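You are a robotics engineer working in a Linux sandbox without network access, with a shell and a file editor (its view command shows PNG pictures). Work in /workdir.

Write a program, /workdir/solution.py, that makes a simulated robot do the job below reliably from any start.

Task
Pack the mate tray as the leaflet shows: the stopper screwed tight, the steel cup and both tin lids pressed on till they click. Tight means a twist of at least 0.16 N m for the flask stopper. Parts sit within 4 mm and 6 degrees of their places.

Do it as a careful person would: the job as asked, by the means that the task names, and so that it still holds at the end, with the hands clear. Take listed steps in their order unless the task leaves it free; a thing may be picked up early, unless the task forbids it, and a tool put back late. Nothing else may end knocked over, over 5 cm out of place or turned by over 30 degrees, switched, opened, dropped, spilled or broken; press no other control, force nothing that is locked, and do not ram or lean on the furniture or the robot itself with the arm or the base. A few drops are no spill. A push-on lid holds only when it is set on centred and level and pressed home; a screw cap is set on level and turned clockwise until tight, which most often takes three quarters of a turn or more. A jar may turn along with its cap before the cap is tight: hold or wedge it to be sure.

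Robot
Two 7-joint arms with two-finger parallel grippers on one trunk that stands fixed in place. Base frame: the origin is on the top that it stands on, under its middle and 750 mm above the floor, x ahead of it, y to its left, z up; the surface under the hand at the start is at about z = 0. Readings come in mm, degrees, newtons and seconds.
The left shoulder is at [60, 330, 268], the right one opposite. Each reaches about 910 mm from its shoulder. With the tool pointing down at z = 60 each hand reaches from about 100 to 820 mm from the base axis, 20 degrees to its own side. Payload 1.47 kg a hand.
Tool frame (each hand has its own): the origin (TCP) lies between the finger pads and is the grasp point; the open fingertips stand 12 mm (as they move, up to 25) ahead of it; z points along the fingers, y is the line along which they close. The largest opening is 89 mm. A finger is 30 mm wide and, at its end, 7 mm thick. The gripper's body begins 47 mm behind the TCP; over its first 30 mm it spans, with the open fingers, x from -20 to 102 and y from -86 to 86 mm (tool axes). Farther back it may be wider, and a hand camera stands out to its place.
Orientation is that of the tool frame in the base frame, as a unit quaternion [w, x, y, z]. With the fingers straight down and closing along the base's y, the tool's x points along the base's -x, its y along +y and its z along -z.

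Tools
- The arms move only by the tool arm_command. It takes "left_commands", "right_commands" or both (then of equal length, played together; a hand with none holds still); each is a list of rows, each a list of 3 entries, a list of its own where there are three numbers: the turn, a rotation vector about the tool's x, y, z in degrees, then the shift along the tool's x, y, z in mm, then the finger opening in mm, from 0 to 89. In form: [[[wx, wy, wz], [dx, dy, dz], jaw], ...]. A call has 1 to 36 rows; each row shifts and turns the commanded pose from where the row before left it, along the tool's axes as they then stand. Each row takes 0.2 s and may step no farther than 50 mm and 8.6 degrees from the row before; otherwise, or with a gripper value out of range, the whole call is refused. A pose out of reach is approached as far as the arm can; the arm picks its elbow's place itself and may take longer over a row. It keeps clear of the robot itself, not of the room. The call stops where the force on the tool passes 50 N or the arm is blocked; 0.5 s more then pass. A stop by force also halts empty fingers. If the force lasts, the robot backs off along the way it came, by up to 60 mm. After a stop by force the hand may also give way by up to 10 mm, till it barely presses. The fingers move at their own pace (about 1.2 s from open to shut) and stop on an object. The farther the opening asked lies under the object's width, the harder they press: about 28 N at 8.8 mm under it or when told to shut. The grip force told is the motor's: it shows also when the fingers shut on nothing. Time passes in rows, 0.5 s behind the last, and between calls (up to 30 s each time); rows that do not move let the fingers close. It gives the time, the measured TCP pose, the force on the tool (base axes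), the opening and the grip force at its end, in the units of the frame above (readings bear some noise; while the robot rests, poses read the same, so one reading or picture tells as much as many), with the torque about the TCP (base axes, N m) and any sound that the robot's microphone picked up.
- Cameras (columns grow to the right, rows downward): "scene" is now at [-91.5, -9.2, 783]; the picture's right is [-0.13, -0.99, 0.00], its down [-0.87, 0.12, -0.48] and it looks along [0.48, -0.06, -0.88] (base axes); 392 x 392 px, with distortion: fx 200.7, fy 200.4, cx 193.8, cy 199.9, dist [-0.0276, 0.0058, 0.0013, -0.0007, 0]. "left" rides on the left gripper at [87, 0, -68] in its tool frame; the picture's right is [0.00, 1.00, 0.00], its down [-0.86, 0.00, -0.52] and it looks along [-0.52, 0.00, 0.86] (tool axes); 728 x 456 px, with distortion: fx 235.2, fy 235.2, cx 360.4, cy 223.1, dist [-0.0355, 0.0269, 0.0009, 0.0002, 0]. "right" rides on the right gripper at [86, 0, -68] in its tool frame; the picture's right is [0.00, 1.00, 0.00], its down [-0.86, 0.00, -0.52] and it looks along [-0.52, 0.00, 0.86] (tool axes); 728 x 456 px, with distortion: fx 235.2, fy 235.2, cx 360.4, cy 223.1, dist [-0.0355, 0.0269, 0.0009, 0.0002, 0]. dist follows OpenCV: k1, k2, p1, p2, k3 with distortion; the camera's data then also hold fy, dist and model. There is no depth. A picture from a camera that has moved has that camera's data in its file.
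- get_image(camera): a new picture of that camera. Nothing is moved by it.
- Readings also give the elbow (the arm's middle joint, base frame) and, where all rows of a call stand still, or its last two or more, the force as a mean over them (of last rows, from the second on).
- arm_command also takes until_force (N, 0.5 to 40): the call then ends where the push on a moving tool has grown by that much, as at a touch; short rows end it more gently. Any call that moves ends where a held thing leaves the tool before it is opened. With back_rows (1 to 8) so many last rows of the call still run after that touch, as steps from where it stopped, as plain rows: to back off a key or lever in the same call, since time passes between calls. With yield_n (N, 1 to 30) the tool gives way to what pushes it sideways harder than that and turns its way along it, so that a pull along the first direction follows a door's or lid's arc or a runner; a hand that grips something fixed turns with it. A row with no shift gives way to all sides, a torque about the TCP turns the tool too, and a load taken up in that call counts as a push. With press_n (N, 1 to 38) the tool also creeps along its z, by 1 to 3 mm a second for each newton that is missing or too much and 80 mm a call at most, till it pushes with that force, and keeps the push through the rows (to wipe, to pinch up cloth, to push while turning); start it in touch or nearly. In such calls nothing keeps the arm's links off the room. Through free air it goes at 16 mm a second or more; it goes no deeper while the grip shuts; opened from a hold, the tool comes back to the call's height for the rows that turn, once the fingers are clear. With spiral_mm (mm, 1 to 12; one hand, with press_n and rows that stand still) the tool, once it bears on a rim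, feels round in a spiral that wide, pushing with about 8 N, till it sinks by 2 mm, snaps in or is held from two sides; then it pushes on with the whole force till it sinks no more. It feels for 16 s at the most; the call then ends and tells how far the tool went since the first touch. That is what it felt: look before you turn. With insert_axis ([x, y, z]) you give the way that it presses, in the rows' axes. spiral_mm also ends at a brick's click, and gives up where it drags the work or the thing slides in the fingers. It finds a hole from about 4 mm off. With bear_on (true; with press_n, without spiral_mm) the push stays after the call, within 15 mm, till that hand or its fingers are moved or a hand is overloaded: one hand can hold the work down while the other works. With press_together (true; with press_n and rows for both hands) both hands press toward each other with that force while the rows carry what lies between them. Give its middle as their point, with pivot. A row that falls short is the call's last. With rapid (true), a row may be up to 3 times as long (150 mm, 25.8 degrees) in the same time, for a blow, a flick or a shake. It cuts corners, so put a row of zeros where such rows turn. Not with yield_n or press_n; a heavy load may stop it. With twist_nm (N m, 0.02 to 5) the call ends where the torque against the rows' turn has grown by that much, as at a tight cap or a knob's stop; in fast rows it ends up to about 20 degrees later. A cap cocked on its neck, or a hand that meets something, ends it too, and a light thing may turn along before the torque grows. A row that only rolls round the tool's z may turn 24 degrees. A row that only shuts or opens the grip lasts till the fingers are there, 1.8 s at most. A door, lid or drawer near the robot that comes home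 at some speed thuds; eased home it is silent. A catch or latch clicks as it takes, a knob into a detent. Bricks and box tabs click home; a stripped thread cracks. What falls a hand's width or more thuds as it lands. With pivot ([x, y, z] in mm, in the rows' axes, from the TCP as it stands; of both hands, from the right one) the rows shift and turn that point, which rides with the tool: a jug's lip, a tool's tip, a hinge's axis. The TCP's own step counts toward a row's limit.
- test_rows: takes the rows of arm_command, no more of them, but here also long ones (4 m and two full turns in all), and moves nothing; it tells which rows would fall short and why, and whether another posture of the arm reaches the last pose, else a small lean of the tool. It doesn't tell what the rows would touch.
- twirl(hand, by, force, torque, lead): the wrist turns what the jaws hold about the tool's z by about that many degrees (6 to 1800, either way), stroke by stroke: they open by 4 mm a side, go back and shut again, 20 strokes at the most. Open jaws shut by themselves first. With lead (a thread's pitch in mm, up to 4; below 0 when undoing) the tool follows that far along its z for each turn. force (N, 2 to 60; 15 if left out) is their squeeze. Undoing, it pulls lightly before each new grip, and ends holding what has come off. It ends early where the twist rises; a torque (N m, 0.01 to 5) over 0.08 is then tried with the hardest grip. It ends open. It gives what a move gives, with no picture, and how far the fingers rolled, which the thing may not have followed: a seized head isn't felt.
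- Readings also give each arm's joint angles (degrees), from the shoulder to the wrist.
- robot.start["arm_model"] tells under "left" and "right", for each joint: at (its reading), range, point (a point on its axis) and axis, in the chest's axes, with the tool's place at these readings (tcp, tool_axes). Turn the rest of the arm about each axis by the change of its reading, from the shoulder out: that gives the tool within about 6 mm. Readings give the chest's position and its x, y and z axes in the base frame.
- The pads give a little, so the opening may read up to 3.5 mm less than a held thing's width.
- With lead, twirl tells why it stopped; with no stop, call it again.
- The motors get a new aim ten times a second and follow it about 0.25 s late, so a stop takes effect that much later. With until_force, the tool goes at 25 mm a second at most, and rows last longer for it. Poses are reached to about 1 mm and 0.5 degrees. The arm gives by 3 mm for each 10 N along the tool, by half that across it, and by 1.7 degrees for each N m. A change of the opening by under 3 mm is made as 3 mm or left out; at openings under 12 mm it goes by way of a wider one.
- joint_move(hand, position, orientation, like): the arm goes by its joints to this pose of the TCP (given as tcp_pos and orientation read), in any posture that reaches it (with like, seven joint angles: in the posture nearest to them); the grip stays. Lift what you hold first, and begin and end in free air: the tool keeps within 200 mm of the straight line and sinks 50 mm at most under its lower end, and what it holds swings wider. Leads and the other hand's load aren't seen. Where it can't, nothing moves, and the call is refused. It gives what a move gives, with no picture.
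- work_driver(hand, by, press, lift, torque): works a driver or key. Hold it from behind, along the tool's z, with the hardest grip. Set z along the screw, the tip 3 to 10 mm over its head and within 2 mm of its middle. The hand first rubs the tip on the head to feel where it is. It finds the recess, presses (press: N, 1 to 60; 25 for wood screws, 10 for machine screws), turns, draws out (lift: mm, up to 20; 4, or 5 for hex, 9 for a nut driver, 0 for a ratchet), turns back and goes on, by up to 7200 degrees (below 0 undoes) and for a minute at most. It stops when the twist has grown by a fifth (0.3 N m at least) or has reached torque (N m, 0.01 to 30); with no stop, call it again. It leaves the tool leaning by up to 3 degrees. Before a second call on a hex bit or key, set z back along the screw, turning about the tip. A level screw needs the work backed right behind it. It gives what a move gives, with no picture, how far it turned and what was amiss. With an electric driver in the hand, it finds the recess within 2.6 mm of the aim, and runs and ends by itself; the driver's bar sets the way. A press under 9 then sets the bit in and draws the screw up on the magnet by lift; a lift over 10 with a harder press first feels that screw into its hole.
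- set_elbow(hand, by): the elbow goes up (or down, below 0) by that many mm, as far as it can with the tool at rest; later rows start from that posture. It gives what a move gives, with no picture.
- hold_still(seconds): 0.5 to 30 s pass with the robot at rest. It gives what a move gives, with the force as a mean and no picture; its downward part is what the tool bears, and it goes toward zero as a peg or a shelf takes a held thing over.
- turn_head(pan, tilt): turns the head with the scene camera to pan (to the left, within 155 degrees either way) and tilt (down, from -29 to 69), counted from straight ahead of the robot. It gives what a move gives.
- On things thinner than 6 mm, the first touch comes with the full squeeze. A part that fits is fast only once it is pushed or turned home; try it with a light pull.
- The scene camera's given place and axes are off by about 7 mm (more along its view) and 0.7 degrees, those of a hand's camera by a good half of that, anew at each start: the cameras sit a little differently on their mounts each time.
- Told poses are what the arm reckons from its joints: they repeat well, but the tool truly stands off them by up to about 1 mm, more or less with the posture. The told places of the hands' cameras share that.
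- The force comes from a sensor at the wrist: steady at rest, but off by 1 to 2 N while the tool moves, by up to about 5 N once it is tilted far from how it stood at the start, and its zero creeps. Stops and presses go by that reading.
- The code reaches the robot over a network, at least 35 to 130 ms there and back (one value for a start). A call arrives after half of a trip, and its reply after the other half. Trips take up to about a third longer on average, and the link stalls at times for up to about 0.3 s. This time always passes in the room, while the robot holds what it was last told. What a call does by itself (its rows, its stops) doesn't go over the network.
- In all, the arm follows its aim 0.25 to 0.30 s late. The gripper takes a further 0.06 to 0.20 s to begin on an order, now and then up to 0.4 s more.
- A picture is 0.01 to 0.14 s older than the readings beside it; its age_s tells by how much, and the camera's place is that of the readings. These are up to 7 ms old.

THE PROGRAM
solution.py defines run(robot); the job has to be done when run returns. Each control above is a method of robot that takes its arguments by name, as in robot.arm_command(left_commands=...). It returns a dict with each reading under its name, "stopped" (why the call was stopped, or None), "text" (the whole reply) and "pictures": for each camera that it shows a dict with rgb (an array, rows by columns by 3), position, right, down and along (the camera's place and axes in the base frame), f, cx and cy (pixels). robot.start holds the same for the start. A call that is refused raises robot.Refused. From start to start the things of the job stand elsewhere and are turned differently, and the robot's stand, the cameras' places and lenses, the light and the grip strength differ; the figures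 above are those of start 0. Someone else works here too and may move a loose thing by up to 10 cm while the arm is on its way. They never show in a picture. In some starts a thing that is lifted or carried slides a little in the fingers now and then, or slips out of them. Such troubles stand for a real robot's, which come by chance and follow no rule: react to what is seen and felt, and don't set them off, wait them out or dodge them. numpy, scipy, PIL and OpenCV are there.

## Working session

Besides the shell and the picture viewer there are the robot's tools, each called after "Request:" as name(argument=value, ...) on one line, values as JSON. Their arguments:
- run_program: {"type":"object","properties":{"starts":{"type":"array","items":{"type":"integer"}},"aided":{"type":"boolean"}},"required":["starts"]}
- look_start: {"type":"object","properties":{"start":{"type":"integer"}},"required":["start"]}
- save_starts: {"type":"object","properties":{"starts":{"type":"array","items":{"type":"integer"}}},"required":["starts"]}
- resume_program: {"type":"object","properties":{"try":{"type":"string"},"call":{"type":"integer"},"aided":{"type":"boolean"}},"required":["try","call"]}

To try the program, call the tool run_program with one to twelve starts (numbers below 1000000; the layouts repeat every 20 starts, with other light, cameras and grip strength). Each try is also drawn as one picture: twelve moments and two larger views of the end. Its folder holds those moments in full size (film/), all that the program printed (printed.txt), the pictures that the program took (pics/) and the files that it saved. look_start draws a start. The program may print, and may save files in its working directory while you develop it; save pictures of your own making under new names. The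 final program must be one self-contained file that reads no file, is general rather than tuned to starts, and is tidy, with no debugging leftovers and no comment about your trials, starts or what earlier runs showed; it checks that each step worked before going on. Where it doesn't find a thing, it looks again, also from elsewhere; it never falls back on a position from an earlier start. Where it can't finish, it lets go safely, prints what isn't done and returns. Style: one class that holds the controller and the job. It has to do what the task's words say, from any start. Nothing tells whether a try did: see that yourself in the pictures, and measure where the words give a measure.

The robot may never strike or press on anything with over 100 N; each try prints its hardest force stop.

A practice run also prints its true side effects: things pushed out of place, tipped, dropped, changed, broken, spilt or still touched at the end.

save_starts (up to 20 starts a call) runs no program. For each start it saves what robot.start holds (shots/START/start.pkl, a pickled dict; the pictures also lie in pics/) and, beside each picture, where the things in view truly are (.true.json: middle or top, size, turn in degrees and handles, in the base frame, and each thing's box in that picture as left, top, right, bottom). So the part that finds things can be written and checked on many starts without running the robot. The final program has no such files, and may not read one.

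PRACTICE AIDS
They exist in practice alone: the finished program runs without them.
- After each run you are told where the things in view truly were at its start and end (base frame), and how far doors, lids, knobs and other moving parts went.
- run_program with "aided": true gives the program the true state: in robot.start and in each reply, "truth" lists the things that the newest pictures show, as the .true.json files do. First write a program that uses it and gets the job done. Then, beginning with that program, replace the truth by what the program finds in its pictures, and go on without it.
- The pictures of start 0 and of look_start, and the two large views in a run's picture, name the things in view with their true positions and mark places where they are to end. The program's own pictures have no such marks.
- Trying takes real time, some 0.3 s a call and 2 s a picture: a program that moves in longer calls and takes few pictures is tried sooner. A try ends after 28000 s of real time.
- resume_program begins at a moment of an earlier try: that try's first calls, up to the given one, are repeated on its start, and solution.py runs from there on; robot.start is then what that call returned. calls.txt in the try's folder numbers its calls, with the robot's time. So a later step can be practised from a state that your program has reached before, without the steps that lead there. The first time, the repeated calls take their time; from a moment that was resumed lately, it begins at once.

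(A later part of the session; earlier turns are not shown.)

```bash
cd /workdir; cat src/6_robot.py
```

```text
# ---------------------------------------------------------------- the controller

OPEN, SHUT = 89, 0
CRUISE = 200      # whatever travels stays above this height
PARKED = 125      # an idle arm is turned outward by this much
HOVER = 60        # a hand looks and lifts this far over its grip
ATTEMPTS = 4      # tries for each part
STILL = [0, 0, 0], [0, 0, 0]
OFFSETS = [pose()] + [pose(rz=turn) @ pose(reach) @ pose(rz=-turn)
                      for reach, first in ((1.2, 0), (2.3, 30)) for turn in range(first, 360, 60)]


class MateTrayPacker:
    """Finds the parts and packs them one by one, checking each step.

    A step that goes wrong raises RuntimeError; it is then tried again after a new look.
    """

    def __init__(self, robot):
        self.robot, self.now = robot, dict(robot.start)
        self.arms = {hand: arm_of(robot.start, hand) for hand in OTHER}
        self.mounts = {hand: pose() for hand in OTHER}
        self.aims = {hand: self.tool(hand) for hand in OTHER}
        self.jaws = {hand: OPEN for hand in OTHER}
        self.places = {"mast": pose(), **{f"{hand} base": pose(*self.arms[hand].base) for hand in OTHER}}
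        self.held = None
        self.packed = []
        self.attempt = None
        self.failures = []
        self.clicked = False

    # ------------------------------------------------------------ moving

    def call(self, control, **arguments):
        try:
            self.now = getattr(self.robot, control)(**arguments)
        except self.robot.Refused as refusal:
            raise RuntimeError(f"{control} was refused: {refusal}") from None
        self.clicked |= "snap" in str(self.now.get("heard"))
        return self.now["stopped"]

    def tool(self, hand):
        w, x, y, z = self.now[f"{hand}_orientation"]
        return pose_from(self.now[f"{hand}_tcp_pos"], Rotation.from_quat([x, y, z, w]).as_matrix().T)

    def angles(self, hand):
        return np.array(self.now[f"{hand}_joint angles"])

    def play(self, hand, rows, **options):
        """Runs rows with one hand, and tells why they were stopped, if they were."""
        for first in range(0, len(rows), 36):
            if self.call("arm_command", **{f"{hand}_commands": rows[first:first + 36]}, **options):
                break
        for turn, shift, _ in rows:
            self.aims[hand] = self.aims[hand] @ pose(*shift, *turn)
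        if self.now["stopped"] or "spiral_mm" in options:
            self.aims[hand] = self.tool(hand)
        return self.now["stopped"]

    def head_for(self, hand, goal, step, turn_step=8.0, **options):
        return self.play(hand, rows_between(self.aims[hand], goal, self.jaws[hand], step, turn_step), **options)

    def move(self, hand, goal, step=35.0, turn_step=8.0, **options):
        """Goes straight to a pose through free air."""
        stopped = self.head_for(hand, goal, step, turn_step, **options)
        if stopped or np.linalg.norm(self.tool(hand)[:3, 3] - goal[:3, 3]) > 6:
            self.aims[hand] = self.tool(hand)
            raise RuntimeError(f"the {hand} hand fell short: {stopped}")

    def creep(self, hand, goal):
        """Goes among the things, slowly enough to stop at a touch."""
        self.move(hand, goal, 5.0, 3.0, until_force=5)

    def settle(self, hand, goal):
        """Goes to a pose nearby as exactly as the arm can."""
        self.swing(hand, goal, self.angles(hand))

    def set_jaws(self, hand, opening):
        self.jaws[hand] = opening
        self.play(hand, [[*STILL, opening]])

    def swing(self, hand, goal, angles):
        x, y, z, w = Rotation.from_matrix(goal[:3, :3]).as_quat()
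        if self.call("joint_move", hand=hand, position=goal[:3, 3].tolist(),
                     orientation=[w, x, y, z], like=angles.tolist()):
            self.aims[hand] = self.tool(hand)
            raise RuntimeError(f"the {hand} arm was stopped: {self.now['stopped']}")
        self.aims[hand] = goal

    def load(self, hand):
        return self.held if self.held and self.held.hand == hand else None

    def aloft(self, hand, tool, load):
        """The pose over this one, drawn in as far as reach demands, that passes over all parts."""
        arm, lowest = self.arms[hand], tool[2, 3] - 25
        if load:
            lowest = min(lowest, apply(tool @ load.pose, SHAPES[load.name].skin)[:, 2].min())
        above = raised(tool, max(CRUISE - lowest, 0))
        inward = pose(*pose(rz=bearing_of(arm, tool))[:3, 0] * -20)
        for _ in range(6):
            if self.elbow_room(hand, above) < 45 or (gap_between(pose(*arm.base), above) > 560
                                                     and angles_for(arm, raised(above, 12)) is None):
                above = inward @ above
        return above

    def room(self, tool, opening, load=None, ignore=None):
        """How far a hand and its load stay from the things."""
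        things = {name: place for name, place in self.places.items() if name != ignore}
        room = room_around(gripper_shape(round(opening)), tool, things)
        return room_around(SHAPES[load.name], tool @ load.pose, things, room) if load else room

    def elbow_room(self, hand, tool, opening=60):
        """How far a hand stays from the other arm, while that one is parked."""
        other, arm = OTHER[hand], self.arms[OTHER[hand]]
        things = {f"{other} arm": pose(*arm.base, rz=-PARKED * arm.side), f"{other} base": pose(*arm.base)}
        return room_around(gripper_shape(round(opening)), tool, things, 45.0)

    def stance(self, hand, tool):
        """The joint angles for a pose if the arm's links are free there, or None."""
        arm = self.arms[hand]
        angles = angles_for(arm, tool)
        if angles is None:
            return None
        links = links_of(arm, angles)
        wrist = links[12:][links[12:, 2] < 430]
        if len(wrist) and np.linalg.norm(wrist[:, :2] - arm.base[:2], axis=1).min() < 140:
            return None
        for name in ("mast", "wall", "leaflet"):
            if name in self.places and distance_to(
                    SHAPES[name].solids, apply(inverse(self.places[name]), links)).min() < 62:
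                return None
        return angles

    def legs(self, hand, start, goal):
        """Poses with joint angles for a swing between two postures, or None if something is in its way."""
        arm, load = self.arms[hand], self.load(hand)
        change = np.abs(goal - start)
        tools = [posture(arm, angles)[0]
                 for angles in np.linspace(start, goal, int(max(change[:6].max() / 4, change[6] / 15)) + 3)]
        rooms = [min(self.room(tool, self.jaws[hand], load), self.elbow_room(hand, tool) - 20) for tool in tools]
        if min(rooms) < min(20, rooms[0] - 1, rooms[-1] - 1):
            return None
        tilted = load and lean_of(posture(arm, goal)[0] @ DOWN) > 8
        count = int(max(change[0] / 100, change[6] / 60 if tilted else 0)) + 1
        legs = []
        for angles in np.linspace(start, goal, count + 1)[1:]:
            tool = posture(arm, angles)[0]
            if tilted:
                tool = upright(tool @ load.pose, tool[:3, 3]) @ inverse(load.pose)
            legs.append((tool, angles))
        return legs

    def travel(self, hand, goal):
        """Rises, swings over the things and comes straight down to a pose."""
        self.park(OTHER[hand])
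        self.rise(hand)
        self.swing_to(hand, self.aloft(hand, goal, self.load(hand)))
        if self.tool(hand)[2, 3] > goal[2, 3] + 3:
            self.move(hand, goal)

    def rise(self, hand):
        above = self.aloft(hand, self.tool(hand), self.load(hand))
        if above[2, 3] > self.tool(hand)[2, 3] + 5:
            self.move(hand, above)

    def detours(self, hand, tool):
        """Postures near a pose that lead away from the wall, the mast and the other arm."""
        arm, postures = self.arms[hand], []
        bearing, radius = bearing_of(arm, tool), gap_between(pose(*arm.base), tool)
        for turn, distance in ((0, 360), (-15, np.clip(radius, 330, 600)), (-15, 400)):
            detour = around(arm, bearing + turn * np.sign(bearing), distance, max(tool[2, 3], 320))
            detour[:3, :3] = pose(rz=turn * np.sign(bearing))[:3, :3] @ tool[:3, :3]
            postures.append(angles_for(arm, detour))
        return [angles for angles in postures if angles is not None]

    def swing_to(self, hand, goal):
        """Swings to a pose, by a detour if need be."""
        start, end = self.angles(hand), angles_for(self.arms[hand], goal)
        leaving, coming = self.detours(hand, self.tool(hand)), self.detours(hand, goal)
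        routes = [[], *([via] for via in coming + leaving), *([a, b] for a in leaving for b in coming)]
        for route in routes if end is not None else ():
            legs = []
            for pair in zip([start, *route], [*route, end]):
                leg = self.legs(hand, *pair)
                if leg is None:
                    break
                legs += leg
            else:
                for tool, angles in legs[:-1] + [(goal, end)]:
                    self.swing(hand, tool, angles)
                return
        raise RuntimeError(f"the {hand} hand has no free way")

    def park(self, hand):
        arm = self.arms[hand]
        rest = around(arm, -PARKED * arm.side, 440, 335)
        if gap_between(self.tool(hand), rest) > 20:
            self.rise(hand)
            self.swing_to(hand, rest)

    # ------------------------------------------------------------ looking

    def look(self, hand):
        self.call("hold_still", seconds=0.5)
        picture = self.robot.get_image(camera=hand)["pictures"][hand]
        gripper = gripper_shape(round(self.now[f"{hand}_opening"]))
        view = view_of(picture, hand, [(gripper.solids[:-1], self.tool(hand))])
        view.camera = view.told @ self.mounts[hand]
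        return view

    def scene(self):
        """Where all things are, the held part included."""
        if self.held:
            return {**self.places, self.held.name: self.tool(self.held.hand) @ self.held.pose}
        return dict(self.places)

    def measure(self, views, name, span=4.0):
        """Measures a standing thing near its known place; tells how well the pictures confirm it."""
        places, start = self.scene(), self.places[name]
        turn = 3.0 if SHAPES[name].repeat and name != "straw" else 0.0
        end_on = "divider" in name and all(abs(apply(inverse(start), view.camera[:3, 3])[1]) < 35 for view in views)
        spans = (0 if end_on else span, span, 0, 0, 0, turn)
        places[name] = best_shift(views, name, places, start, spans, (0.8, 0.8, 1, 1, 1, 1.5))
        leeway = (3, 3, 0.7, 0.25, 0.25, turn) if name == "tray" else spans
        seen, share = fit_edges(views, places, {name: (start, leeway)})[name]
        top = apply(places[name], (0, 0, SHAPES[name].high[2]))
        return at_height(upright(places[name], top), start[2, 3]), seen, share

    def confirm(self, views, name, span=4.0):
        place, seen, share = self.measure(views, name, span)
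        if share < 0.35:
            raise RuntimeError(f"the {name} isn't where it was expected")
        self.put(name, place)

    def fit_held(self, view, slack):
        name, tool, places = self.held.name, self.tool(self.held.hand), self.scene()
        pivot, sag = tool @ pose(z=12), 0 if "divider" in name else slack
        spans = (3 + 5 * slack, 0 if sag else 1.5, 10 * sag, 0, 2 + 14 * sag, 0)
        places[name] = best_shift([view], name, places, pivot, spans, (0.5 + sag / 2, 0.5, 1, 1, 1 + slack, 1))
        seen, share = fit_edges([view], places, {name: (pivot, (1.5, 0.7, sag, 0.2, 1, 0.1))})[name]
        return inverse(tool) @ places[name], seen, share

    def measure_held(self, view):
        """Measures how the held part sits between the fingers; it may have slid."""
        kept, slid = self.fit_held(view, 0), self.fit_held(view, 1)
        seat, seen, share = slid if slid[2] > kept[2] + 0.15 else kept
        if share < 0.3:
            raise RuntimeError(f"the {self.held.name} doesn't sit in the fingers as it should")
        self.held.pose = seat

    def put(self, name, place):
        """Notes a thing's new place, and moves along what is packed into it."""
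        for part in self.packed:
            if STEPS[part][0] == name:
                self.put(part, place @ inverse(self.places[name]) @ self.places[part])
        self.places[name] = place

    def survey(self):
        """Takes pictures of the whole table with both hands."""
        views = []
        for hand in OTHER:
            self.move(hand, at_height(self.tool(hand), 335))
        for hand, arm in self.arms.items():
            for bearing in (-55, -15, 25, 60):
                self.travel(hand, around(arm, bearing * arm.side, 420, 335))
                views.append(self.look(hand))
        self.find_all(views)
        for hand in reversed(self.arms):
            views += self.views_of(hand, "tray")
        loose = {name: (place, (3, 3, 0, 0, 0, 2 if SHAPES[name].repeat and name != "straw" else 0))
                 for name, place in self.places.items() if SHAPES[name].edges}
        return fit_edges(views, self.places, loose, (6, 4, 3, 2, 1.5, 1.5), self.mounts)

    def views_of(self, hand, name):
        """Close pictures of a thing from three sides."""
        arm, middle, views = self.arms[hand], self.places[name], []
        bearing, radius = bearing_of(arm, middle), gap_between(pose(*arm.base), middle)
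        for turn in (180, 60, -60):
            for height, inward in ((225, 0), (225, 60), (290, 0), (290, 80), (300, 160)):
                tool = around(arm, bearing, max(radius - inward, 250 + inward), height, turn)
                if self.stance(hand, tool) is not None and self.room(tool, OPEN) > 25 and self.elbow_room(hand, tool, OPEN) > 40:
                    self.travel(hand, tool)
                    views.append(self.look(hand))
                    break
        return views

    # ------------------------------------------------------------ planning

    def effort(self, hand, tool, opening, load):
        """What it costs to bring the hand down to a pose, or None if that can't be done."""
        angles, hover = self.stance(hand, tool), raised(tool, HOVER)
        if angles is None or self.stance(hand, hover) is None:
            return None
        room, elbow_room = self.room(tool, opening, None, load.name), self.elbow_room(hand, tool, opening)
        above = self.aloft(hand, hover, load)
        if room <= 2 or self.stance(hand, above) is None:
            return None
        for share in (0, 0.3, 0.6, 1):
            between = hover + share * (above - hover)
            room = min(room, self.room(between, opening, None, load.name))
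            elbow_room = min(elbow_room, self.elbow_room(hand, between, opening))
            if room <= 2 or elbow_room < 8:
                return None
            if gap_between(hover, between) > 1 and self.room(between, opening, load, load.name) < 6:
                return None
        radius = gap_between(pose(*self.arms[hand].base), tool)
        failures = sum(hand == other and np.abs(tool - failed)[:3, :3].max() < 0.4 and gap_between(tool, failed) < 40
                       for other, failed in self.failures)
        return (5 * failures + 20 / room + (45 - elbow_room) ** 2 / 100 + max(abs(angles[6]) - 110, 0) / 25
                + max(abs(radius - 420) - 150, 0) / 50)

    def best_transfer(self, name, source, goals, tilts):
        """The cheapest hand, grip and goal for carrying a part from the source to one of the goals."""
        best, costs = None, {}
        for tilt in tilts:
            for hand in OTHER:
                for grip in grips_of(name, tilt):
                    load = Record(name=name, hand=hand, pose=inverse(grip))
                    taking = self.effort(hand, source @ grip, SHAPES[name].jaw, load)
                    for goal in goals if taking is not None else ():
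                        tool = goal @ grip
                        key = hand, (np.round(tool, 2) + 0.0).tobytes()
                        if key not in costs:
                            costs[key] = self.effort(hand, tool, SHAPES[name].width + 9, load)
                        if costs[key] is not None:
                            middle = self.places["tray"][:3, 3] - tool[:3, 3]
                            cost = (taking + costs[key] + abs(tilt) / 6 + max(middle @ tool[:3, 0], -30) / 25
                                    + abs(wrap(yaw_of(tool) - yaw_of(source @ grip))) / 200)
                            if best is None or cost < best.cost:
                                best = Record(cost=cost, hand=hand, grip=grip, goal=goal)
            if best and best.cost < abs(tilt) / 6 + 4:
                break
        return best

    def homes(self, name, turn):
        """A part's place in the tray, turned in such steps."""
        host, place, _ = STEPS[name]
        return [self.places[host] @ place @ pose(rz=angle) for angle in range(0, 360, turn)]

    def plan_packing(self, name, source):
        """A way to pack a part; if that is easy enough, turned just as the leaflet draws it."""
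        tilts = (0, -15, 15, -25, 25) if STEPS[name][0] == "tray" else (0,)
        plan = self.best_transfer(name, source, self.homes(name, SHAPES[name].repeat or 15), tilts)
        if SHAPES[name].repeat and "divider" not in name and (plan is None or plan.cost > 12):
            plan = self.best_transfer(name, source, self.homes(name, 15), tilts)
        return plan

    def plan_relay(self, name):
        """A way to set a part down on a free spot from which it can be packed."""
        spots = [pose(x, y) for x in range(180, 481, 25) for y in range(-275, 276, 25)]
        points = np.array([spot[:3, 3] + (0, 0, 10) for spot in spots])
        room = np.min([distance_to(SHAPES[other].solids, apply(inverse(place), points))
                       for other, place in self.places.items() if other != name], axis=0)
        merit = np.minimum(room, 95) - np.linalg.norm(points[:, :2] - (320, 0), axis=1) / 15
        for index in np.argsort(-merit)[:12]:
            goals = [spots[index] @ pose(rz=turn) for turn in range(0, 360, 15)]
            if room[index] > 45 and self.plan_packing(name, goals[0]):
                plan = self.best_transfer(name, self.places[name], goals, (0, -15, 15, -25, 25, -35, 35))
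                if plan:
                    return plan
        raise RuntimeError(f"neither hand can fetch the {name}")
```

```bash
cd /workdir; cat src/7_job.py; cat dev/aided.py dev/common.py tools/build.py
```

```text
    # ------------------------------------------------------------ handling

    def feel_down(self, hand, stages, force):
        """Goes down by stages of (depth, mm a row) till the push has grown by that force."""
        down, rows = self.tool(hand)[:3, :3].T @ (0, 0, -1), []
        for depth, step in stages:
            count = int(np.ceil(depth / step))
            rows += [[[0, 0, 0], (down * depth / max(count, 1)).tolist(), self.jaws[hand]]] * count
        return self.play(hand, rows, until_force=force)

    def lean(self, hand, force):
        """Bears down harder by that force, without being pushed aside; tells the force reached."""
        give = give_of(self.arms[hand], self.angles(hand))
        self.head_for(hand, pose(*-force * give) @ self.aims[hand], 4.0)
        return self.now[f"{hand}_ft_force"][2]

    def holds(self, hand, name):
        self.set_jaws(hand, SHUT)
        return abs(self.now[f"{hand}_opening"] - SHAPES[name].width) < 3

    def take(self, name, hand, grip):
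        """Closes in on a part, looking at it on the way, then grips it and lifts it."""
        self.jaws[hand] = SHAPES[name].jaw
        self.attempt = hand, self.places[name] @ grip
        if "divider" in name:
            self.confirm(self.views_of(hand, name), name, 8.0)
        above = raised(self.places[name] @ grip, HOVER + 10)
        self.travel(hand, self.aloft(hand, above, None))
        self.confirm([self.look(hand)], name)
        self.creep(hand, raised(self.places[name] @ grip, HOVER))
        self.confirm([self.look(hand)], name)
        self.settle(hand, raised(self.places[name] @ grip, HOVER))
        self.creep(hand, self.places[name] @ grip)
        self.confirm([self.look(hand)], name)
        if not self.holds(hand, name):
            self.set_jaws(hand, SHAPES[name].jaw)
            raise RuntimeError(f"the fingers didn't get the {name}")
        source = self.places.pop(name)
        x, _, z = (inverse(self.tool(hand)) @ source - inverse(grip))[:3, 3]
        seat = pose(x, 0, z) @ inverse(grip)
        self.held = Record(name=name, hand=hand, pose=seat, source=source, tried=False)
        self.move(hand, raised(self.aims[hand], HOVER), 12)

    def let_go(self, place, opening):
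        name, hand = self.held.name, self.held.hand
        self.places[name], self.held = place, None
        self.set_jaws(hand, opening)
        self.move(hand, raised(self.aims[hand], HOVER), 15)

    def set_down(self, spot):
        """Stands the held part on the table."""
        name, hand = self.held.name, self.held.hand
        self.attempt = hand, spot @ inverse(self.held.pose)
        self.travel(hand, self.aloft(hand, raised(spot @ inverse(self.held.pose), 20), self.held))
        self.measure_held(self.look(hand))
        self.creep(hand, raised(spot @ inverse(self.held.pose), 14))
        self.feel_down(hand, [(24, 1.5)], 4)
        self.let_go(spot, SHAPES[name].jaw)

    def sink(self, home, depth):
        """Feels the held part down toward the tool's home pose; tells whether it got there."""
        name, hand = self.held.name, self.held.hand
        for leaning in (False, True):
            if leaning:
                self.lean(hand, 8)
                self.lean(hand, -8)
            height = self.tool(hand)[2, 3] - home[2, 3]
            slow = np.clip(height - depth + 8, 0, height - 4)
            self.feel_down(hand, [(slow, 1.2), (height - 4 - slow, 4), (16, 1.5)], 3)
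            if self.tool(hand)[2, 3] - home[2, 3] < SEATED.get(name, 12):
                return True
            if "divider" in name:
                break
        return False

    def insert(self, host, seat, depth):
        """Lines the held part up over its seat in the host, and feels it in."""
        name, hand = self.held.name, self.held.hand

        def over(height):
            return raised(self.places[host] @ seat @ inverse(self.held.pose), height)

        self.attempt, self.clicked = (hand, over(0)), False
        self.travel(hand, self.aloft(hand, over(depth + 20), self.held))
        for go, height in ((self.creep, depth + 12), (self.settle, depth + 5)):
            view = self.look(hand)
            self.measure_held(view)
            self.confirm([view], host)
            if self.stance(hand, over(0)) is None or self.room(over(0), SHAPES[name].width + 9) < 0:
                raise RuntimeError(f"the {name} can't be put in as it is held")
            go(hand, over(height))
        self.held.tried = True
        offsets = [pose(*y * over(0)[:3, 1]) for y in (0, 0.9, -0.9)] if "divider" in name else OFFSETS
        for index, offset in enumerate(offsets):
            if index:
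                self.settle(hand, offset @ over(depth + 5))
            if self.sink(over(0), depth):
                break
            self.move(hand, at_height(self.aims[hand], over(depth + 5)[2, 3]), 10)
        else:
            raise RuntimeError(f"the {name} doesn't go into the {host}")
        if depth > 32 or host == "stand":
            self.lean(hand, 9)
            self.lean(hand, -9)

    def put_back(self):
        """Puts the held part back where it came from."""
        name, source = self.held.name, self.held.source
        if name in HOLDERS:
            host, _, depth = HOLDERS[name]
            seat = inverse(self.places[host]) @ source
            self.insert(host, seat, depth)
            self.let_go(self.places[host] @ seat, SHAPES[name].jaw)
        else:
            self.set_down(source)

    def touch_top(self, hand, name):
        """Sets the shut fingertips on a packed part; tells how far it stands over its place."""
        top = self.places[name][:3, 3] + (0, 0, SHAPES[name].high[2] + finger_reach(SHUT))
        self.jaws[hand] = SHUT
        self.set_jaws(hand, SHUT)
        self.settle(hand, pose_from(top + (0, 0, 14), self.tool(hand)[:3, :3].T))
        self.feel_down(hand, [(22, 1.5)], 3)
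        return self.tool(hand)[2, 3] - top[2]

    def press_on(self, hand, name):
        """Presses on a lid or the cup, harder and harder, till it clicks."""
        self.touch_top(hand, name)
        rest, force = self.aims[hand], 0.0
        for _ in range(8):
            force = self.lean(hand, min(10, 47 - force))
            if self.clicked or force > 45.5:
                break
        self.head_for(hand, rest, 5.0)
        self.move(hand, raised(rest, 30), 15)
        if not self.clicked:
            raise RuntimeError(f"the {name} didn't click")

    def free_turn(self, hand, hold):
        """The first and last angle of the longest stroke that the hand has room for about a pose."""
        limits = []
        for direction in (-10, 10):
            limit, wrist = 0, angles_for(self.arms[hand], hold)[6]
            while abs(limit) < 170:
                tool = hold @ pose(rz=limit + direction)
                angles = self.stance(hand, tool)
                if (angles is None or abs(angles[6] - wrist) > 30 or self.elbow_room(hand, tool) < 20
                        or self.room(tool, 50, None, "stopper") < 3):
                    break
                limit, wrist = limit + direction, angles[6]
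            limits.append(limit)
        return max(limits[0], limits[1] - 170), limits[1]

    def twist(self, hand, angle, force, turn_step, torque):
        """Turns the stopper while pressing the flask down, so that the flask can't turn along.

        Tells whether the torque was reached.
        """
        self.lean(hand, force)
        torque -= min(self.now[f"{hand}_ft_torque"][2], 0.05)
        goal = self.aims[hand] @ pose(z=angle * 3 / 360, rz=angle)
        stopped = self.head_for(hand, goal, 5.0, turn_step, twist_nm=torque)
        if not stopped:
            self.lean(hand, -force)
        return "torque" in str(stopped)

    def regrip(self, hand, tool):
        self.set_jaws(hand, SHAPES["stopper"].width + 10)
        self.move(hand, tool, turn_step=24)
        self.settle(hand, tool)
        if not self.holds(hand, "stopper"):
            raise RuntimeError("the fingers lost the stopper")

    def screw(self, hand):
        """Runs the stopper down its thread by strokes, then tightens it."""
        hold = at_height(self.tool(hand), self.places["flask"][2, 3] + 183)
        first, last = self.free_turn(hand, hold)
        seated = last > 20 and self.twist(hand, last, 22, 10, 0.15)
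        for _ in range(1300 // max(last - first, 40)):
            self.regrip(hand, hold @ pose(rz=first))
            if seated:
                break
            seated = self.twist(hand, last - first, 22, 10, 0.15)
        for force in (28, 38):
            if self.twist(hand, min(last - first, 60), force, 2.5, 0.33):
                return
            self.regrip(hand, hold @ pose(rz=first))
        raise RuntimeError("the stopper didn't get tight")

    # ------------------------------------------------------------ the job

    def fetch(self, name):
        """Takes a part with a grip that can pack it; tells its seat in its host."""
        plan = self.plan_packing(name, self.places[name])
        if plan is None and name not in HOLDERS:
            plan = self.plan_relay(name)
            self.take(name, plan.hand, plan.grip)
            self.set_down(plan.goal)
            plan = self.plan_packing(name, self.places[name])
        if plan is None:
            raise RuntimeError(f"neither hand can pack the {name} from where it is")
        self.take(name, plan.hand, plan.grip)
        self.held.seat = inverse(self.places[STEPS[name][0]]) @ plan.goal

    def stow(self, name):
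        """Puts the held part into its place, fastens it and checks it."""
        (host, _, depth), hand, seat = STEPS[name], self.held.hand, self.held.seat
        self.insert(host, seat, depth)
        if name == "stopper":
            self.screw(hand)
        self.let_go(self.places[host] @ seat, SHAPES[name].width + 9)
        self.confirm([self.look(hand)], name)
        if name == "stopper":
            if self.touch_top(hand, name) > 3:
                raise RuntimeError("the stopper isn't down on its seat")
        elif host != "tray":
            self.press_on(hand, name)

    def recover(self, name):
        """Gets clear after a mishap, and looks where things are now."""
        hand = self.attempt[0]
        self.failures.append(self.attempt)
        self.settle(hand, self.tool(hand))
        if self.held and not self.holds(hand, name):
            self.places[name], self.held = self.scene()[name], None
        self.rise(hand)
        self.look_again(hand, name)
        if self.held and self.held.tried:
            self.put_back()

    def pack(self, name):
        for attempt in range(ATTEMPTS):
            try:
                if attempt:
                    self.recover(name)
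                if not self.held:
                    self.fetch(name)
                self.stow(name)
                self.packed.append(name)
                return True
            except RuntimeError as trouble:
                self.report(trouble)
        return False

    def report(self, trouble):
        print(f"Trouble: {trouble}.")

    def run(self):
        self.survey()
        for name in STEPS:
            if not self.pack(name):
                break
        if self.held:
            self.put_back()
        for hand in OTHER:
            self.park(hand)


def run(robot):
    MateTrayPacker(robot).run()
exec(open('/workdir/dev/common.py').read())
class Dev(MateTrayPacker):
    def find_all(s,views):
        P=poses(s.robot.truth.values()); s.places.update(P)
        if 'stand' not in P: s.places['stand']=at_height(P['blue divider']@pose(0,-20),0)
        if 'leaflet' in P: s.places['wall']=pose(P['leaflet'][0,3]+97,0,0,0,0,-90)
        log('missing',[n for n in STEPS if n not in P])
    def look_again(s,hand,name):
        s.look(hand); P=poses(s.robot.truth.values())
        if not s.held and s.robot.truth[[k for k,v in {**{name:name},**NAMES}.items() if v==name][-1]]['tilt']>20:
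            s.views_of(hand,name); raise Exception('toppled '+name)
        for n in P:
            if n in s.places and (gap_between(P[n],s.places[n])>3 or n==name): s.places[n]=P[n]
    def look(s,hand):
        v=super().look(hand); p=dict(s.robot.pics.pop()); p['png']=cv2.imencode('.png',p.pop('rgb'))[1]
        s.looks.append(dict(pic=p,hand=hand,tool=s.tool(hand),opening=s.now[hand+'_opening'],places=dict(s.places),held=s.held and dict(vars(s.held)),mounts=dict(s.mounts),truth=dict(s.robot.truth),step=s.step,packed=list(s.packed),now={k:v for k,v in s.now.items() if k not in('pictures','text','truth')}))
        return v
    def measure(s,views,name,*a):
        r=super().measure(views,name,*a); T=poses(s.robot.truth.values()).get(name)
        log('  measure',name,'look',len(s.looks)-1,'moved',six(inverse(s.places[name])@r[0]),'seen %d share %.2f'%r[1:],'vs truth',T is not None and (np.round(r[0][:3,3]-T[:3,3],1).tolist(),round(wrap(yaw_of(r[0])-yaw_of(T),SHAPES[name].repeat or 1e-9)))); return r
    def fit_held(s,view,slack):
        r=super().fit_held(view,slack); P=pose(z=12); T=poses(s.robot.truth.values()).get(s.held.name)
        log('  held%d'%slack,s.held.name,'look',len(s.looks)-1,'moved',six(inverse(P)@r[0]@inverse(s.held.pose)@P),'seen %d share %.2f'%r[1:],'vs truth',T is not None and np.round((s.tool(s.held.hand)@r[0])[:3,3]-T[:3,3],1)); return r
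    def sink(s,home,depth):
        r=super().sink(home,depth); log('  short by %.1f'%(s.tool(s.held.hand)[2,3]-home[2,3]),s.held.name,r,s.now[s.held.hand+'_ft_torque']); return r
    def touch_top(s,h,n):
        r=super().touch_top(h,n); log('  top of',n,'%.1f'%r); return r
    def report(s,t): log('TROUBLE',s.step,t); print(s.step,':',t)
    def keep(s,tag):
        log('KEEP',tag,'call',s.robot.n); s.states[tag]=pickle.dumps({k:v for k,v in vars(s).items() if k in('places','mounts','jaws','held','packed','arms','aims')}); pickle.dump(s.states,open('states.pkl','wb'))
    def pack(s,name):
        s.step=name; log('==',name,s.now['time_s']); s.keep(name); return super().pack(name)
    def survey(s):
        r=super().survey(); log({h:six(T) for h,T in s.mounts.items()}); T=poses(s.robot.truth.values())
        log({n:(np.round(s.places[n][:2,3]-T[n][:2,3],1).tolist(),round(float(r[n][1]),2)) for n in r if n in T})
RESUME=None
STOP=None
def run(robot):
    robot.start.setdefault('arm_model',pickle.load(open('/workdir/shots/0/start.pkl','rb'))['arm_model'])
    d=Dev(Spy(robot)); d.looks=[]; d.states={}; d.step='survey'; d.robot.handled=lambda: d.held and d.held.name
    try:
        if RESUME:
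            vars(d).update(pickle.loads(pickle.load(open('/workdir/runs/%s/states.pkl'%RESUME[0],'rb'))[RESUME[1]]))
            for name in STEPS:
                if name not in d.packed and not d.pack(name): break
                if name==STOP: break
        else: d.run()
    except Exception as e:
        import traceback; log(traceback.format_exc()); print('ERR',d.step,repr(e))
    log('END packed',len(d.packed))
    pickle.dump(d.looks,open('looks.pkl','wb'))
import pickle,time,os,json
NAMES={'mate tray':'tray','small gourd':'gourd','small yerba tin':'yerba tin','small sugar tin':'sugar tin','small flask':'flask','steel straw':'straw','straw brush':'brush','yerba tin lid':'yerba lid','sugar tin lid':'sugar lid','flask stopper':'stopper','steel cup':'cup','drilled block':'block','divider stand':'stand','cracker box':'carton'}
def poses(things):
    out={}
    for t in things:
        T=pose(*t['centre'][:2],t['foot_top_z'][0],0,0,t['yaw']); n=NAMES.get(t['name'],t['name'])
        out[n]=T@pose(0,1) if n=='straw' else T
    return out
LOG=open('log.txt','w')
def log(*a): print(*a,file=LOG,flush=True)
def six(T): return np.round(np.r_[T[:3,3],turn_of(T)],1).tolist()
class Spy:
    def __init__(s,robot): s.r=robot; s.start=robot.start; s.Refused=robot.Refused; s.n=0; s.truth={}; s.pics=[]; s.note(robot.start)
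    def note(s,r):
        for t in r.get('truth') or []:
            o=s.truth.get(t['name']); n=NAMES.get(t['name'],t['name'])
            if o and n!=s.handled() and (np.abs(np.subtract(o['centre'],t['centre'])).max()>4 or abs(o['tilt']-t['tilt'])>4): log('  SHIFT',n,o['centre'],o['yaw'],'->',t['centre'],t['yaw'],'tilt',t['tilt'])
            s.truth[t['name']]=t
    def handled(s): return None
    def __getattr__(s,k):
        def f(**a):
            s.n+=1
            try: r=getattr(s.r,k)(**a)
            except s.r.Refused as e: log('   #%d'%s.n,k,'REFUSED',e); raise
            s.note(r)
            if k=='get_image': s.pics.append(r['pictures'][a['camera']]); return r
            h=a.get('hand') or ('left' if 'left_commands' in a else 'right')
            if k not in('hold_still','test_rows'):
                o={x:v for x,v in a.items() if 'commands' not in x and x not in('position','orientation','like','hand')}
                extra={x:v for x,v in r.items() if x not in s.start and x not in('pictures','text','truth') and 'allow' not in x and 'stopped' not in x and 'mean' not in x and 'stops so' not in x}
                log('   #%d %.1f'%(s.n,r['time_s']),k[:5],h[0],len(a.get(h+'_commands',[])) or '',o or '',r[h+'_tcp_pos'],'F',r[h+'_ft_force'],'Tz',r[h+'_ft_torque'][2],'o',r[h+'_opening'],(r['stopped'] or '').split(';')[0].replace('the force on the tool changed by as much as was asked','touch'),extra or '', np.round(r[h+'_joint angles']).astype(int).tolist() if k=='joint_move' else '')
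            return r
        return f
import sys,glob
files=sorted(glob.glob('/workdir/src/[0-9]*.py'))
code=''.join(open(f).read() for f in files)
if len(sys.argv)>1: code+='\n\n'+open('/workdir/dev/'+sys.argv[1]+'.py').read()
open('/workdir/solution.py','w').write(code); print(len(code.splitlines()),'lines')
```

View /workdir/start0/pics/000_scene.png

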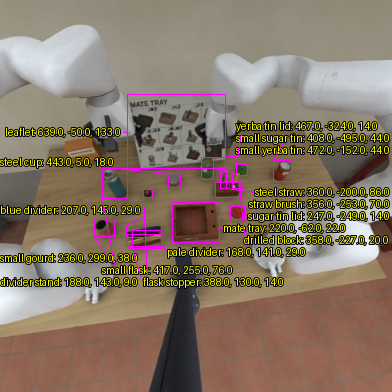

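```bash
cd /workdir; cat tools/base.py tools/show.py tools/mont.py tools/ms.sh tools/lg.sh tools/t_edges.py tools/t_plan.py; ls runs; ls shots/0 shots/0/pics; cat dev/selfmap.py
```

```text
import sys,pickle,glob,time; sys.path.insert(0,'/workdir/tools')
open('/tmp/all.py','w').write(''.join(open(f).read() for f in sorted(glob.glob('/workdir/src/[0-9]*.py')))); exec(compile(''.join(open(f).read() for f in sorted(glob.glob('/workdir/src/[0-9]*.py'))),'/tmp/all.py','exec'))
from truth import truth
from mont import mont,lab
NAMES={'mate tray':'tray','small gourd':'gourd','small yerba tin':'yerba tin','small sugar tin':'sugar tin','small flask':'flask','steel straw':'straw','straw brush':'brush','yerba tin lid':'yerba lid','sugar tin lid':'sugar lid','flask stopper':'stopper','steel cup':'cup','drilled block':'block','divider stand':'stand','cracker box':'carton'}
def poses(things):
    out={}
    for t in things:
        T=pose(*t['centre'][:2],t['foot_top_z'][0],0,0,t['yaw']); n=NAMES.get(t['name'],t['name'])
        out[n]=T@pose(0,1) if n=='straw' else T
    return out
exec(open('/workdir/tools/base.py').read())
def load(run): return pickle.load(open(f'/workdir/runs/{run}/looks.pkl','rb'))
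def view(L):
    p=dict(L['pic']); p['rgb']=cv2.imdecode(p['png'],1)
    v=view_of(p,L['hand'],[(gripper_shape(round(L['opening'])).solids[:-1],L['tool'])]); v.camera=v.told@L['mounts'][L['hand']]; v.rgb=p['rgb']; return v
def state(L):
    m=MateTrayPacker.__new__(MateTrayPacker); m.places=dict(L['places']); m.held=L['held'] and Record(**L['held']); m.now=L['now']; m.mounts=L['mounts']; m.packed=[]; return m
def draw(v,places,names,k=3,crop=None):
    im=cv2.resize(v.rgb[...,::-1].copy(),None,fx=k,fy=k,interpolation=cv2.INTER_CUBIC); U=[]
    for i,n in enumerate(names):
        E=edges_seen(v,n,places); uv=project(v.lens,v.camera,E[:,:3])*k+(k-1)/2; U.append(uv)
        for u,w in uv: cv2.circle(im,(int(u*16),int(w*16)),12,[(0,255,255),(255,0,255),(0,255,0)][i%3],-1,cv2.LINE_AA,4)
    if crop: x0,y0,x1,y1=crop; im=im[y0*k:y1*k,x0*k:x1*k]
    return im
import cv2,numpy as np
def mont(ims,cols,name,scale=1):
    h=max(i.shape[0] for i in ims); w=max(i.shape[1] for i in ims)
    out=np.zeros((h*((len(ims)+cols-1)//cols),w*cols,3),np.uint8)
    for k,i in enumerate(ims): out[k//cols*h:k//cols*h+i.shape[0],k%cols*w:k%cols*w+i.shape[1]]=i
    if scale!=1: out=cv2.resize(out,None,fx=scale,fy=scale,interpolation=cv2.INTER_AREA if scale<1 else cv2.INTER_CUBIC)
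    cv2.imwrite('/workdir/v/'+name+'.png',out)
def lab(im,t):
    im=np.ascontiguousarray(im); cv2.putText(im,str(t),(4,16),0,.55,(0,255,255),1,cv2.LINE_AA); return im
#!/bin/bash
# ms.sh run from-pattern [to-pattern]
sed -n "/$2/,/${3:-^END}/p" /workdir/runs/$1/log.txt | grep -E "measure|held|short|TROUBLE|SHIFT|^==|top of|heard|twist|find|lost" | sed 's/measure //; s/ moved//; s/seen //; s/share //; s/vs truth//; s/, /,/g; s/-0\.0\b/0/g; s/\b0\.0\b/0/g'| cut -c1-${W:-150}
#!/bin/bash
# lg.sh run [pattern]
cut -c1-${W:-230} /workdir/runs/$1/log.txt | grep -E "${2:-^==|measure|held|short|stopped|sound|press|twirl|Error|REFUSED}"
exec(open('/workdir/tools/show.py').read())
# per-edge residuals of standing things; the fit starts at the truth. usage: names glob...
names=sys.argv[1].split(','); runs=[r.split('/')[-1] for g in sys.argv[2:] for r in sorted(glob.glob('/workdir/runs/'+g))]
data={n:[] for n in names}
for run in runs:
  for i,L in enumerate(load(run)):
    if i<8 or L['held']: continue
    P=poses(L['truth'].values())
    for n in names:
        step={'stand':'blue divider','block':'brush'}.get(n,n)
        if n in P and L['step']==step and np.linalg.norm(L['tool'][:3,3]-P[n][:3,3])<300 and all(t['tilt']<2 for t in L['truth'].values()) and abs(P[n][2,3]-L['places'][n][2,3])<2: data[n].append((L,P[n]))
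for n in names:
    M=SHAPES[n]; acc={}; shares=[]
    for L,P in data[n][:90]:
        v=view(L); places={**L['places'],n:P}
        places[n]=best_shift([v],n,places,P,(2.4,2.4,0,0,0,0),(.8,.8,1,1,1,1))
        shares.append(fit_edges([v],places,{n:(P,(1,1,0,0,0,1 if M.repeat and n!='straw' else 0))})[n][1])
        E,Fl=M.edges,M.flanks
        for k in range(len(E)+len(Fl)):
            M.edges,M.flanks=([E[k]],[]) if k<len(E) else ([E[0][:0]],[Fl[k-len(E)]])
            e=edges_seen(v,n,places)
            if len(e)>3:
                off,found,g=match_edges(v,e,1.75); loc=apply(inverse(places[n]),e[:,:3]); rad=loc*(1,1,0); rad/=np.linalg.norm(rad,axis=1)[:,None]+1e-9
                acc.setdefault(k,[]).append(np.c_[off,found,(g*(rad@places[n][:3,:3].T)).sum(1),g[:,2]])
        M.edges,M.flanks=E,Fl
    print(n,len(shares),'share pct',np.round(np.percentile(shares,[0,10,50,90]),2))
    for k,D in sorted(acc.items()):
        D=np.vstack(D); f=D[:,1]>0; A,y=D[f,2:],D[f,0]; x=np.zeros(2)
        for sc in (2,1,.5,.4,.4): w=1/(1+((y-A@x)/sc)**2); x=np.linalg.solve((A.T*w)@A+np.eye(2)*len(y)*.003,(A.T*w)@y)
        d=('r%.1f z%.1f'%(np.hypot(*M.edges[k][0,:2]),M.edges[k][0,2])) if k<len(M.edges) else str(M.flanks[k-len(M.edges)])
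        print('   %-18s n%5d found %.2f conf %.2f -> dr %.2f dz %.2f conf %.2f'%(d,len(D),f.mean(),(f&(abs(D[:,0])<.8)).mean(),*x,(abs(y-A@x)<.8).sum()/len(D)))
exec(open('/workdir/tools/base.py').read())
for s in map(int,sys.argv[1:]):
    st=pickle.load(open(f'shots/{s}/start.pkl','rb')); m=MateTrayPacker(Record(start=st)); P=poses(truth(s).values())
    if s==9: P['stand']=pose(91.5,-126,0,0,0,-124)
    if s==6: P['stand']=pose(108,30.5,0,0,0,-103); P['sugar lid']=pose(210,-486)
    P.setdefault('leaflet',pose(600,-100,0,0,0,-90))
    m.places.update(P); m.places['wall']=pose(P['leaflet'][0,3]+97,0,0,0,0,-90); out=[]; t=time.time()
    for n in STEPS:
        if n not in P: out.append(n+' MISSING'); m.places[n]=m.homes(n)[0]; continue
        p=m.plan_packing(n,m.places[n]); tag=''
        d=lambda p:'%s%s(%.0f)'%(p.hand[0],'' if lean_of(p.grip@DOWN)<1 else ' t%.0f'%lean_of(p.grip@DOWN),p.cost)
        if not p and ('div' in n or n in('brush','straw')): out.append(n+' FAIL'); m.places[n]=m.homes(n)[0]; continue
        if not p:
            try: r=m.plan_relay(n); tag='RELAY %s@%d,%d '%(d(r),*r.goal[:2,3]); m.places[n]=r.goal; p=m.plan_packing(n,r.goal)
            except RuntimeError as e: out.append(n+' FAIL'); m.places[n]=m.homes(n)[0]; continue
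        m.places[n]=p.goal
        if tag or p.cost>6: out.append(n+'[%d,%d] '%tuple(P[n][:2,3])+tag+d(p))
    print(s,'%.0fs'%(time.time()-t),'; '.join(out),flush=True)
002_start1
003_start0
004_start0
005_start9
006_start0
007_start6
007_start9
008_start0
009_start0
010_start0
011_start0
012_start0
013_start0
014_start0
015_start0
016_start0
017_start0
018_start0
019_start0
020_start20
020_start21
020_start22
020_start23
020_start24
020_start25
020_start26
020_start27
020_start28
020_start29
020_start30
020_start31
021_start28
022_start32
022_start33
022_start34
022_start35
022_start36
022_start37
022_start38
022_start39
022_start41
022_start42
022_start43
022_start46
023_start38
024_start38
025_start0
mount0.pkl
shots/0:
pics
start.pkl

shots/0/pics:
000_left.json
000_left.png
000_left.true.json
000_right.json
000_right.png
000_right.true.json
000_scene.json
000_scene.png
000_scene.true.json
exec(open('/workdir/dev/common.py').read())
def run(robot):
    d=MateTrayPacker(Spy(robot)); out=[]
    for hand in OTHER: d.move(hand, at_height(d.tool(hand), 335))
    h='left'; arm=d.arms[h]; d.jaws[h]=40
    d.travel(h,pose(330,-120,300)@DOWN); d.set_jaws(h,40)
    for target,origin in (((60,-330),(330,-120)),((60,-330),(150,-60)),((0,0),(330,0)),((60,330),(380,200))):
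      for z in (40,120,240):
        for yaw in range(-180,180,45):
            A=pose(*origin,z,rz=yaw)@DOWN
            if angles_for(arm,A) is None: continue
            dvec=np.subtract(target,origin); dvec=dvec/np.linalg.norm(dvec); far=np.linalg.norm(np.subtract(target,origin))-60
            want=angles_for(arm,A)[6]-d.angles(h)[6]; mid=at_height(A,300); T=d.tool(h)
            turn=wrap(turn_of(inverse(T)@mid)[2]); turn+=360*round((want-turn)/360)*0
            rows=rows_between(T,mid,40,2000,400)+rows_between(mid,A,40,2000,400)+rows_between(A,pose(*dvec*far)@A,40,far/30+.01,400)
            r=robot.test_rows(left_commands=rows); out.append((target,origin,z,yaw,dvec,far,A,r['text']))
    pickle.dump(out,open('map.pkl','wb'))
```

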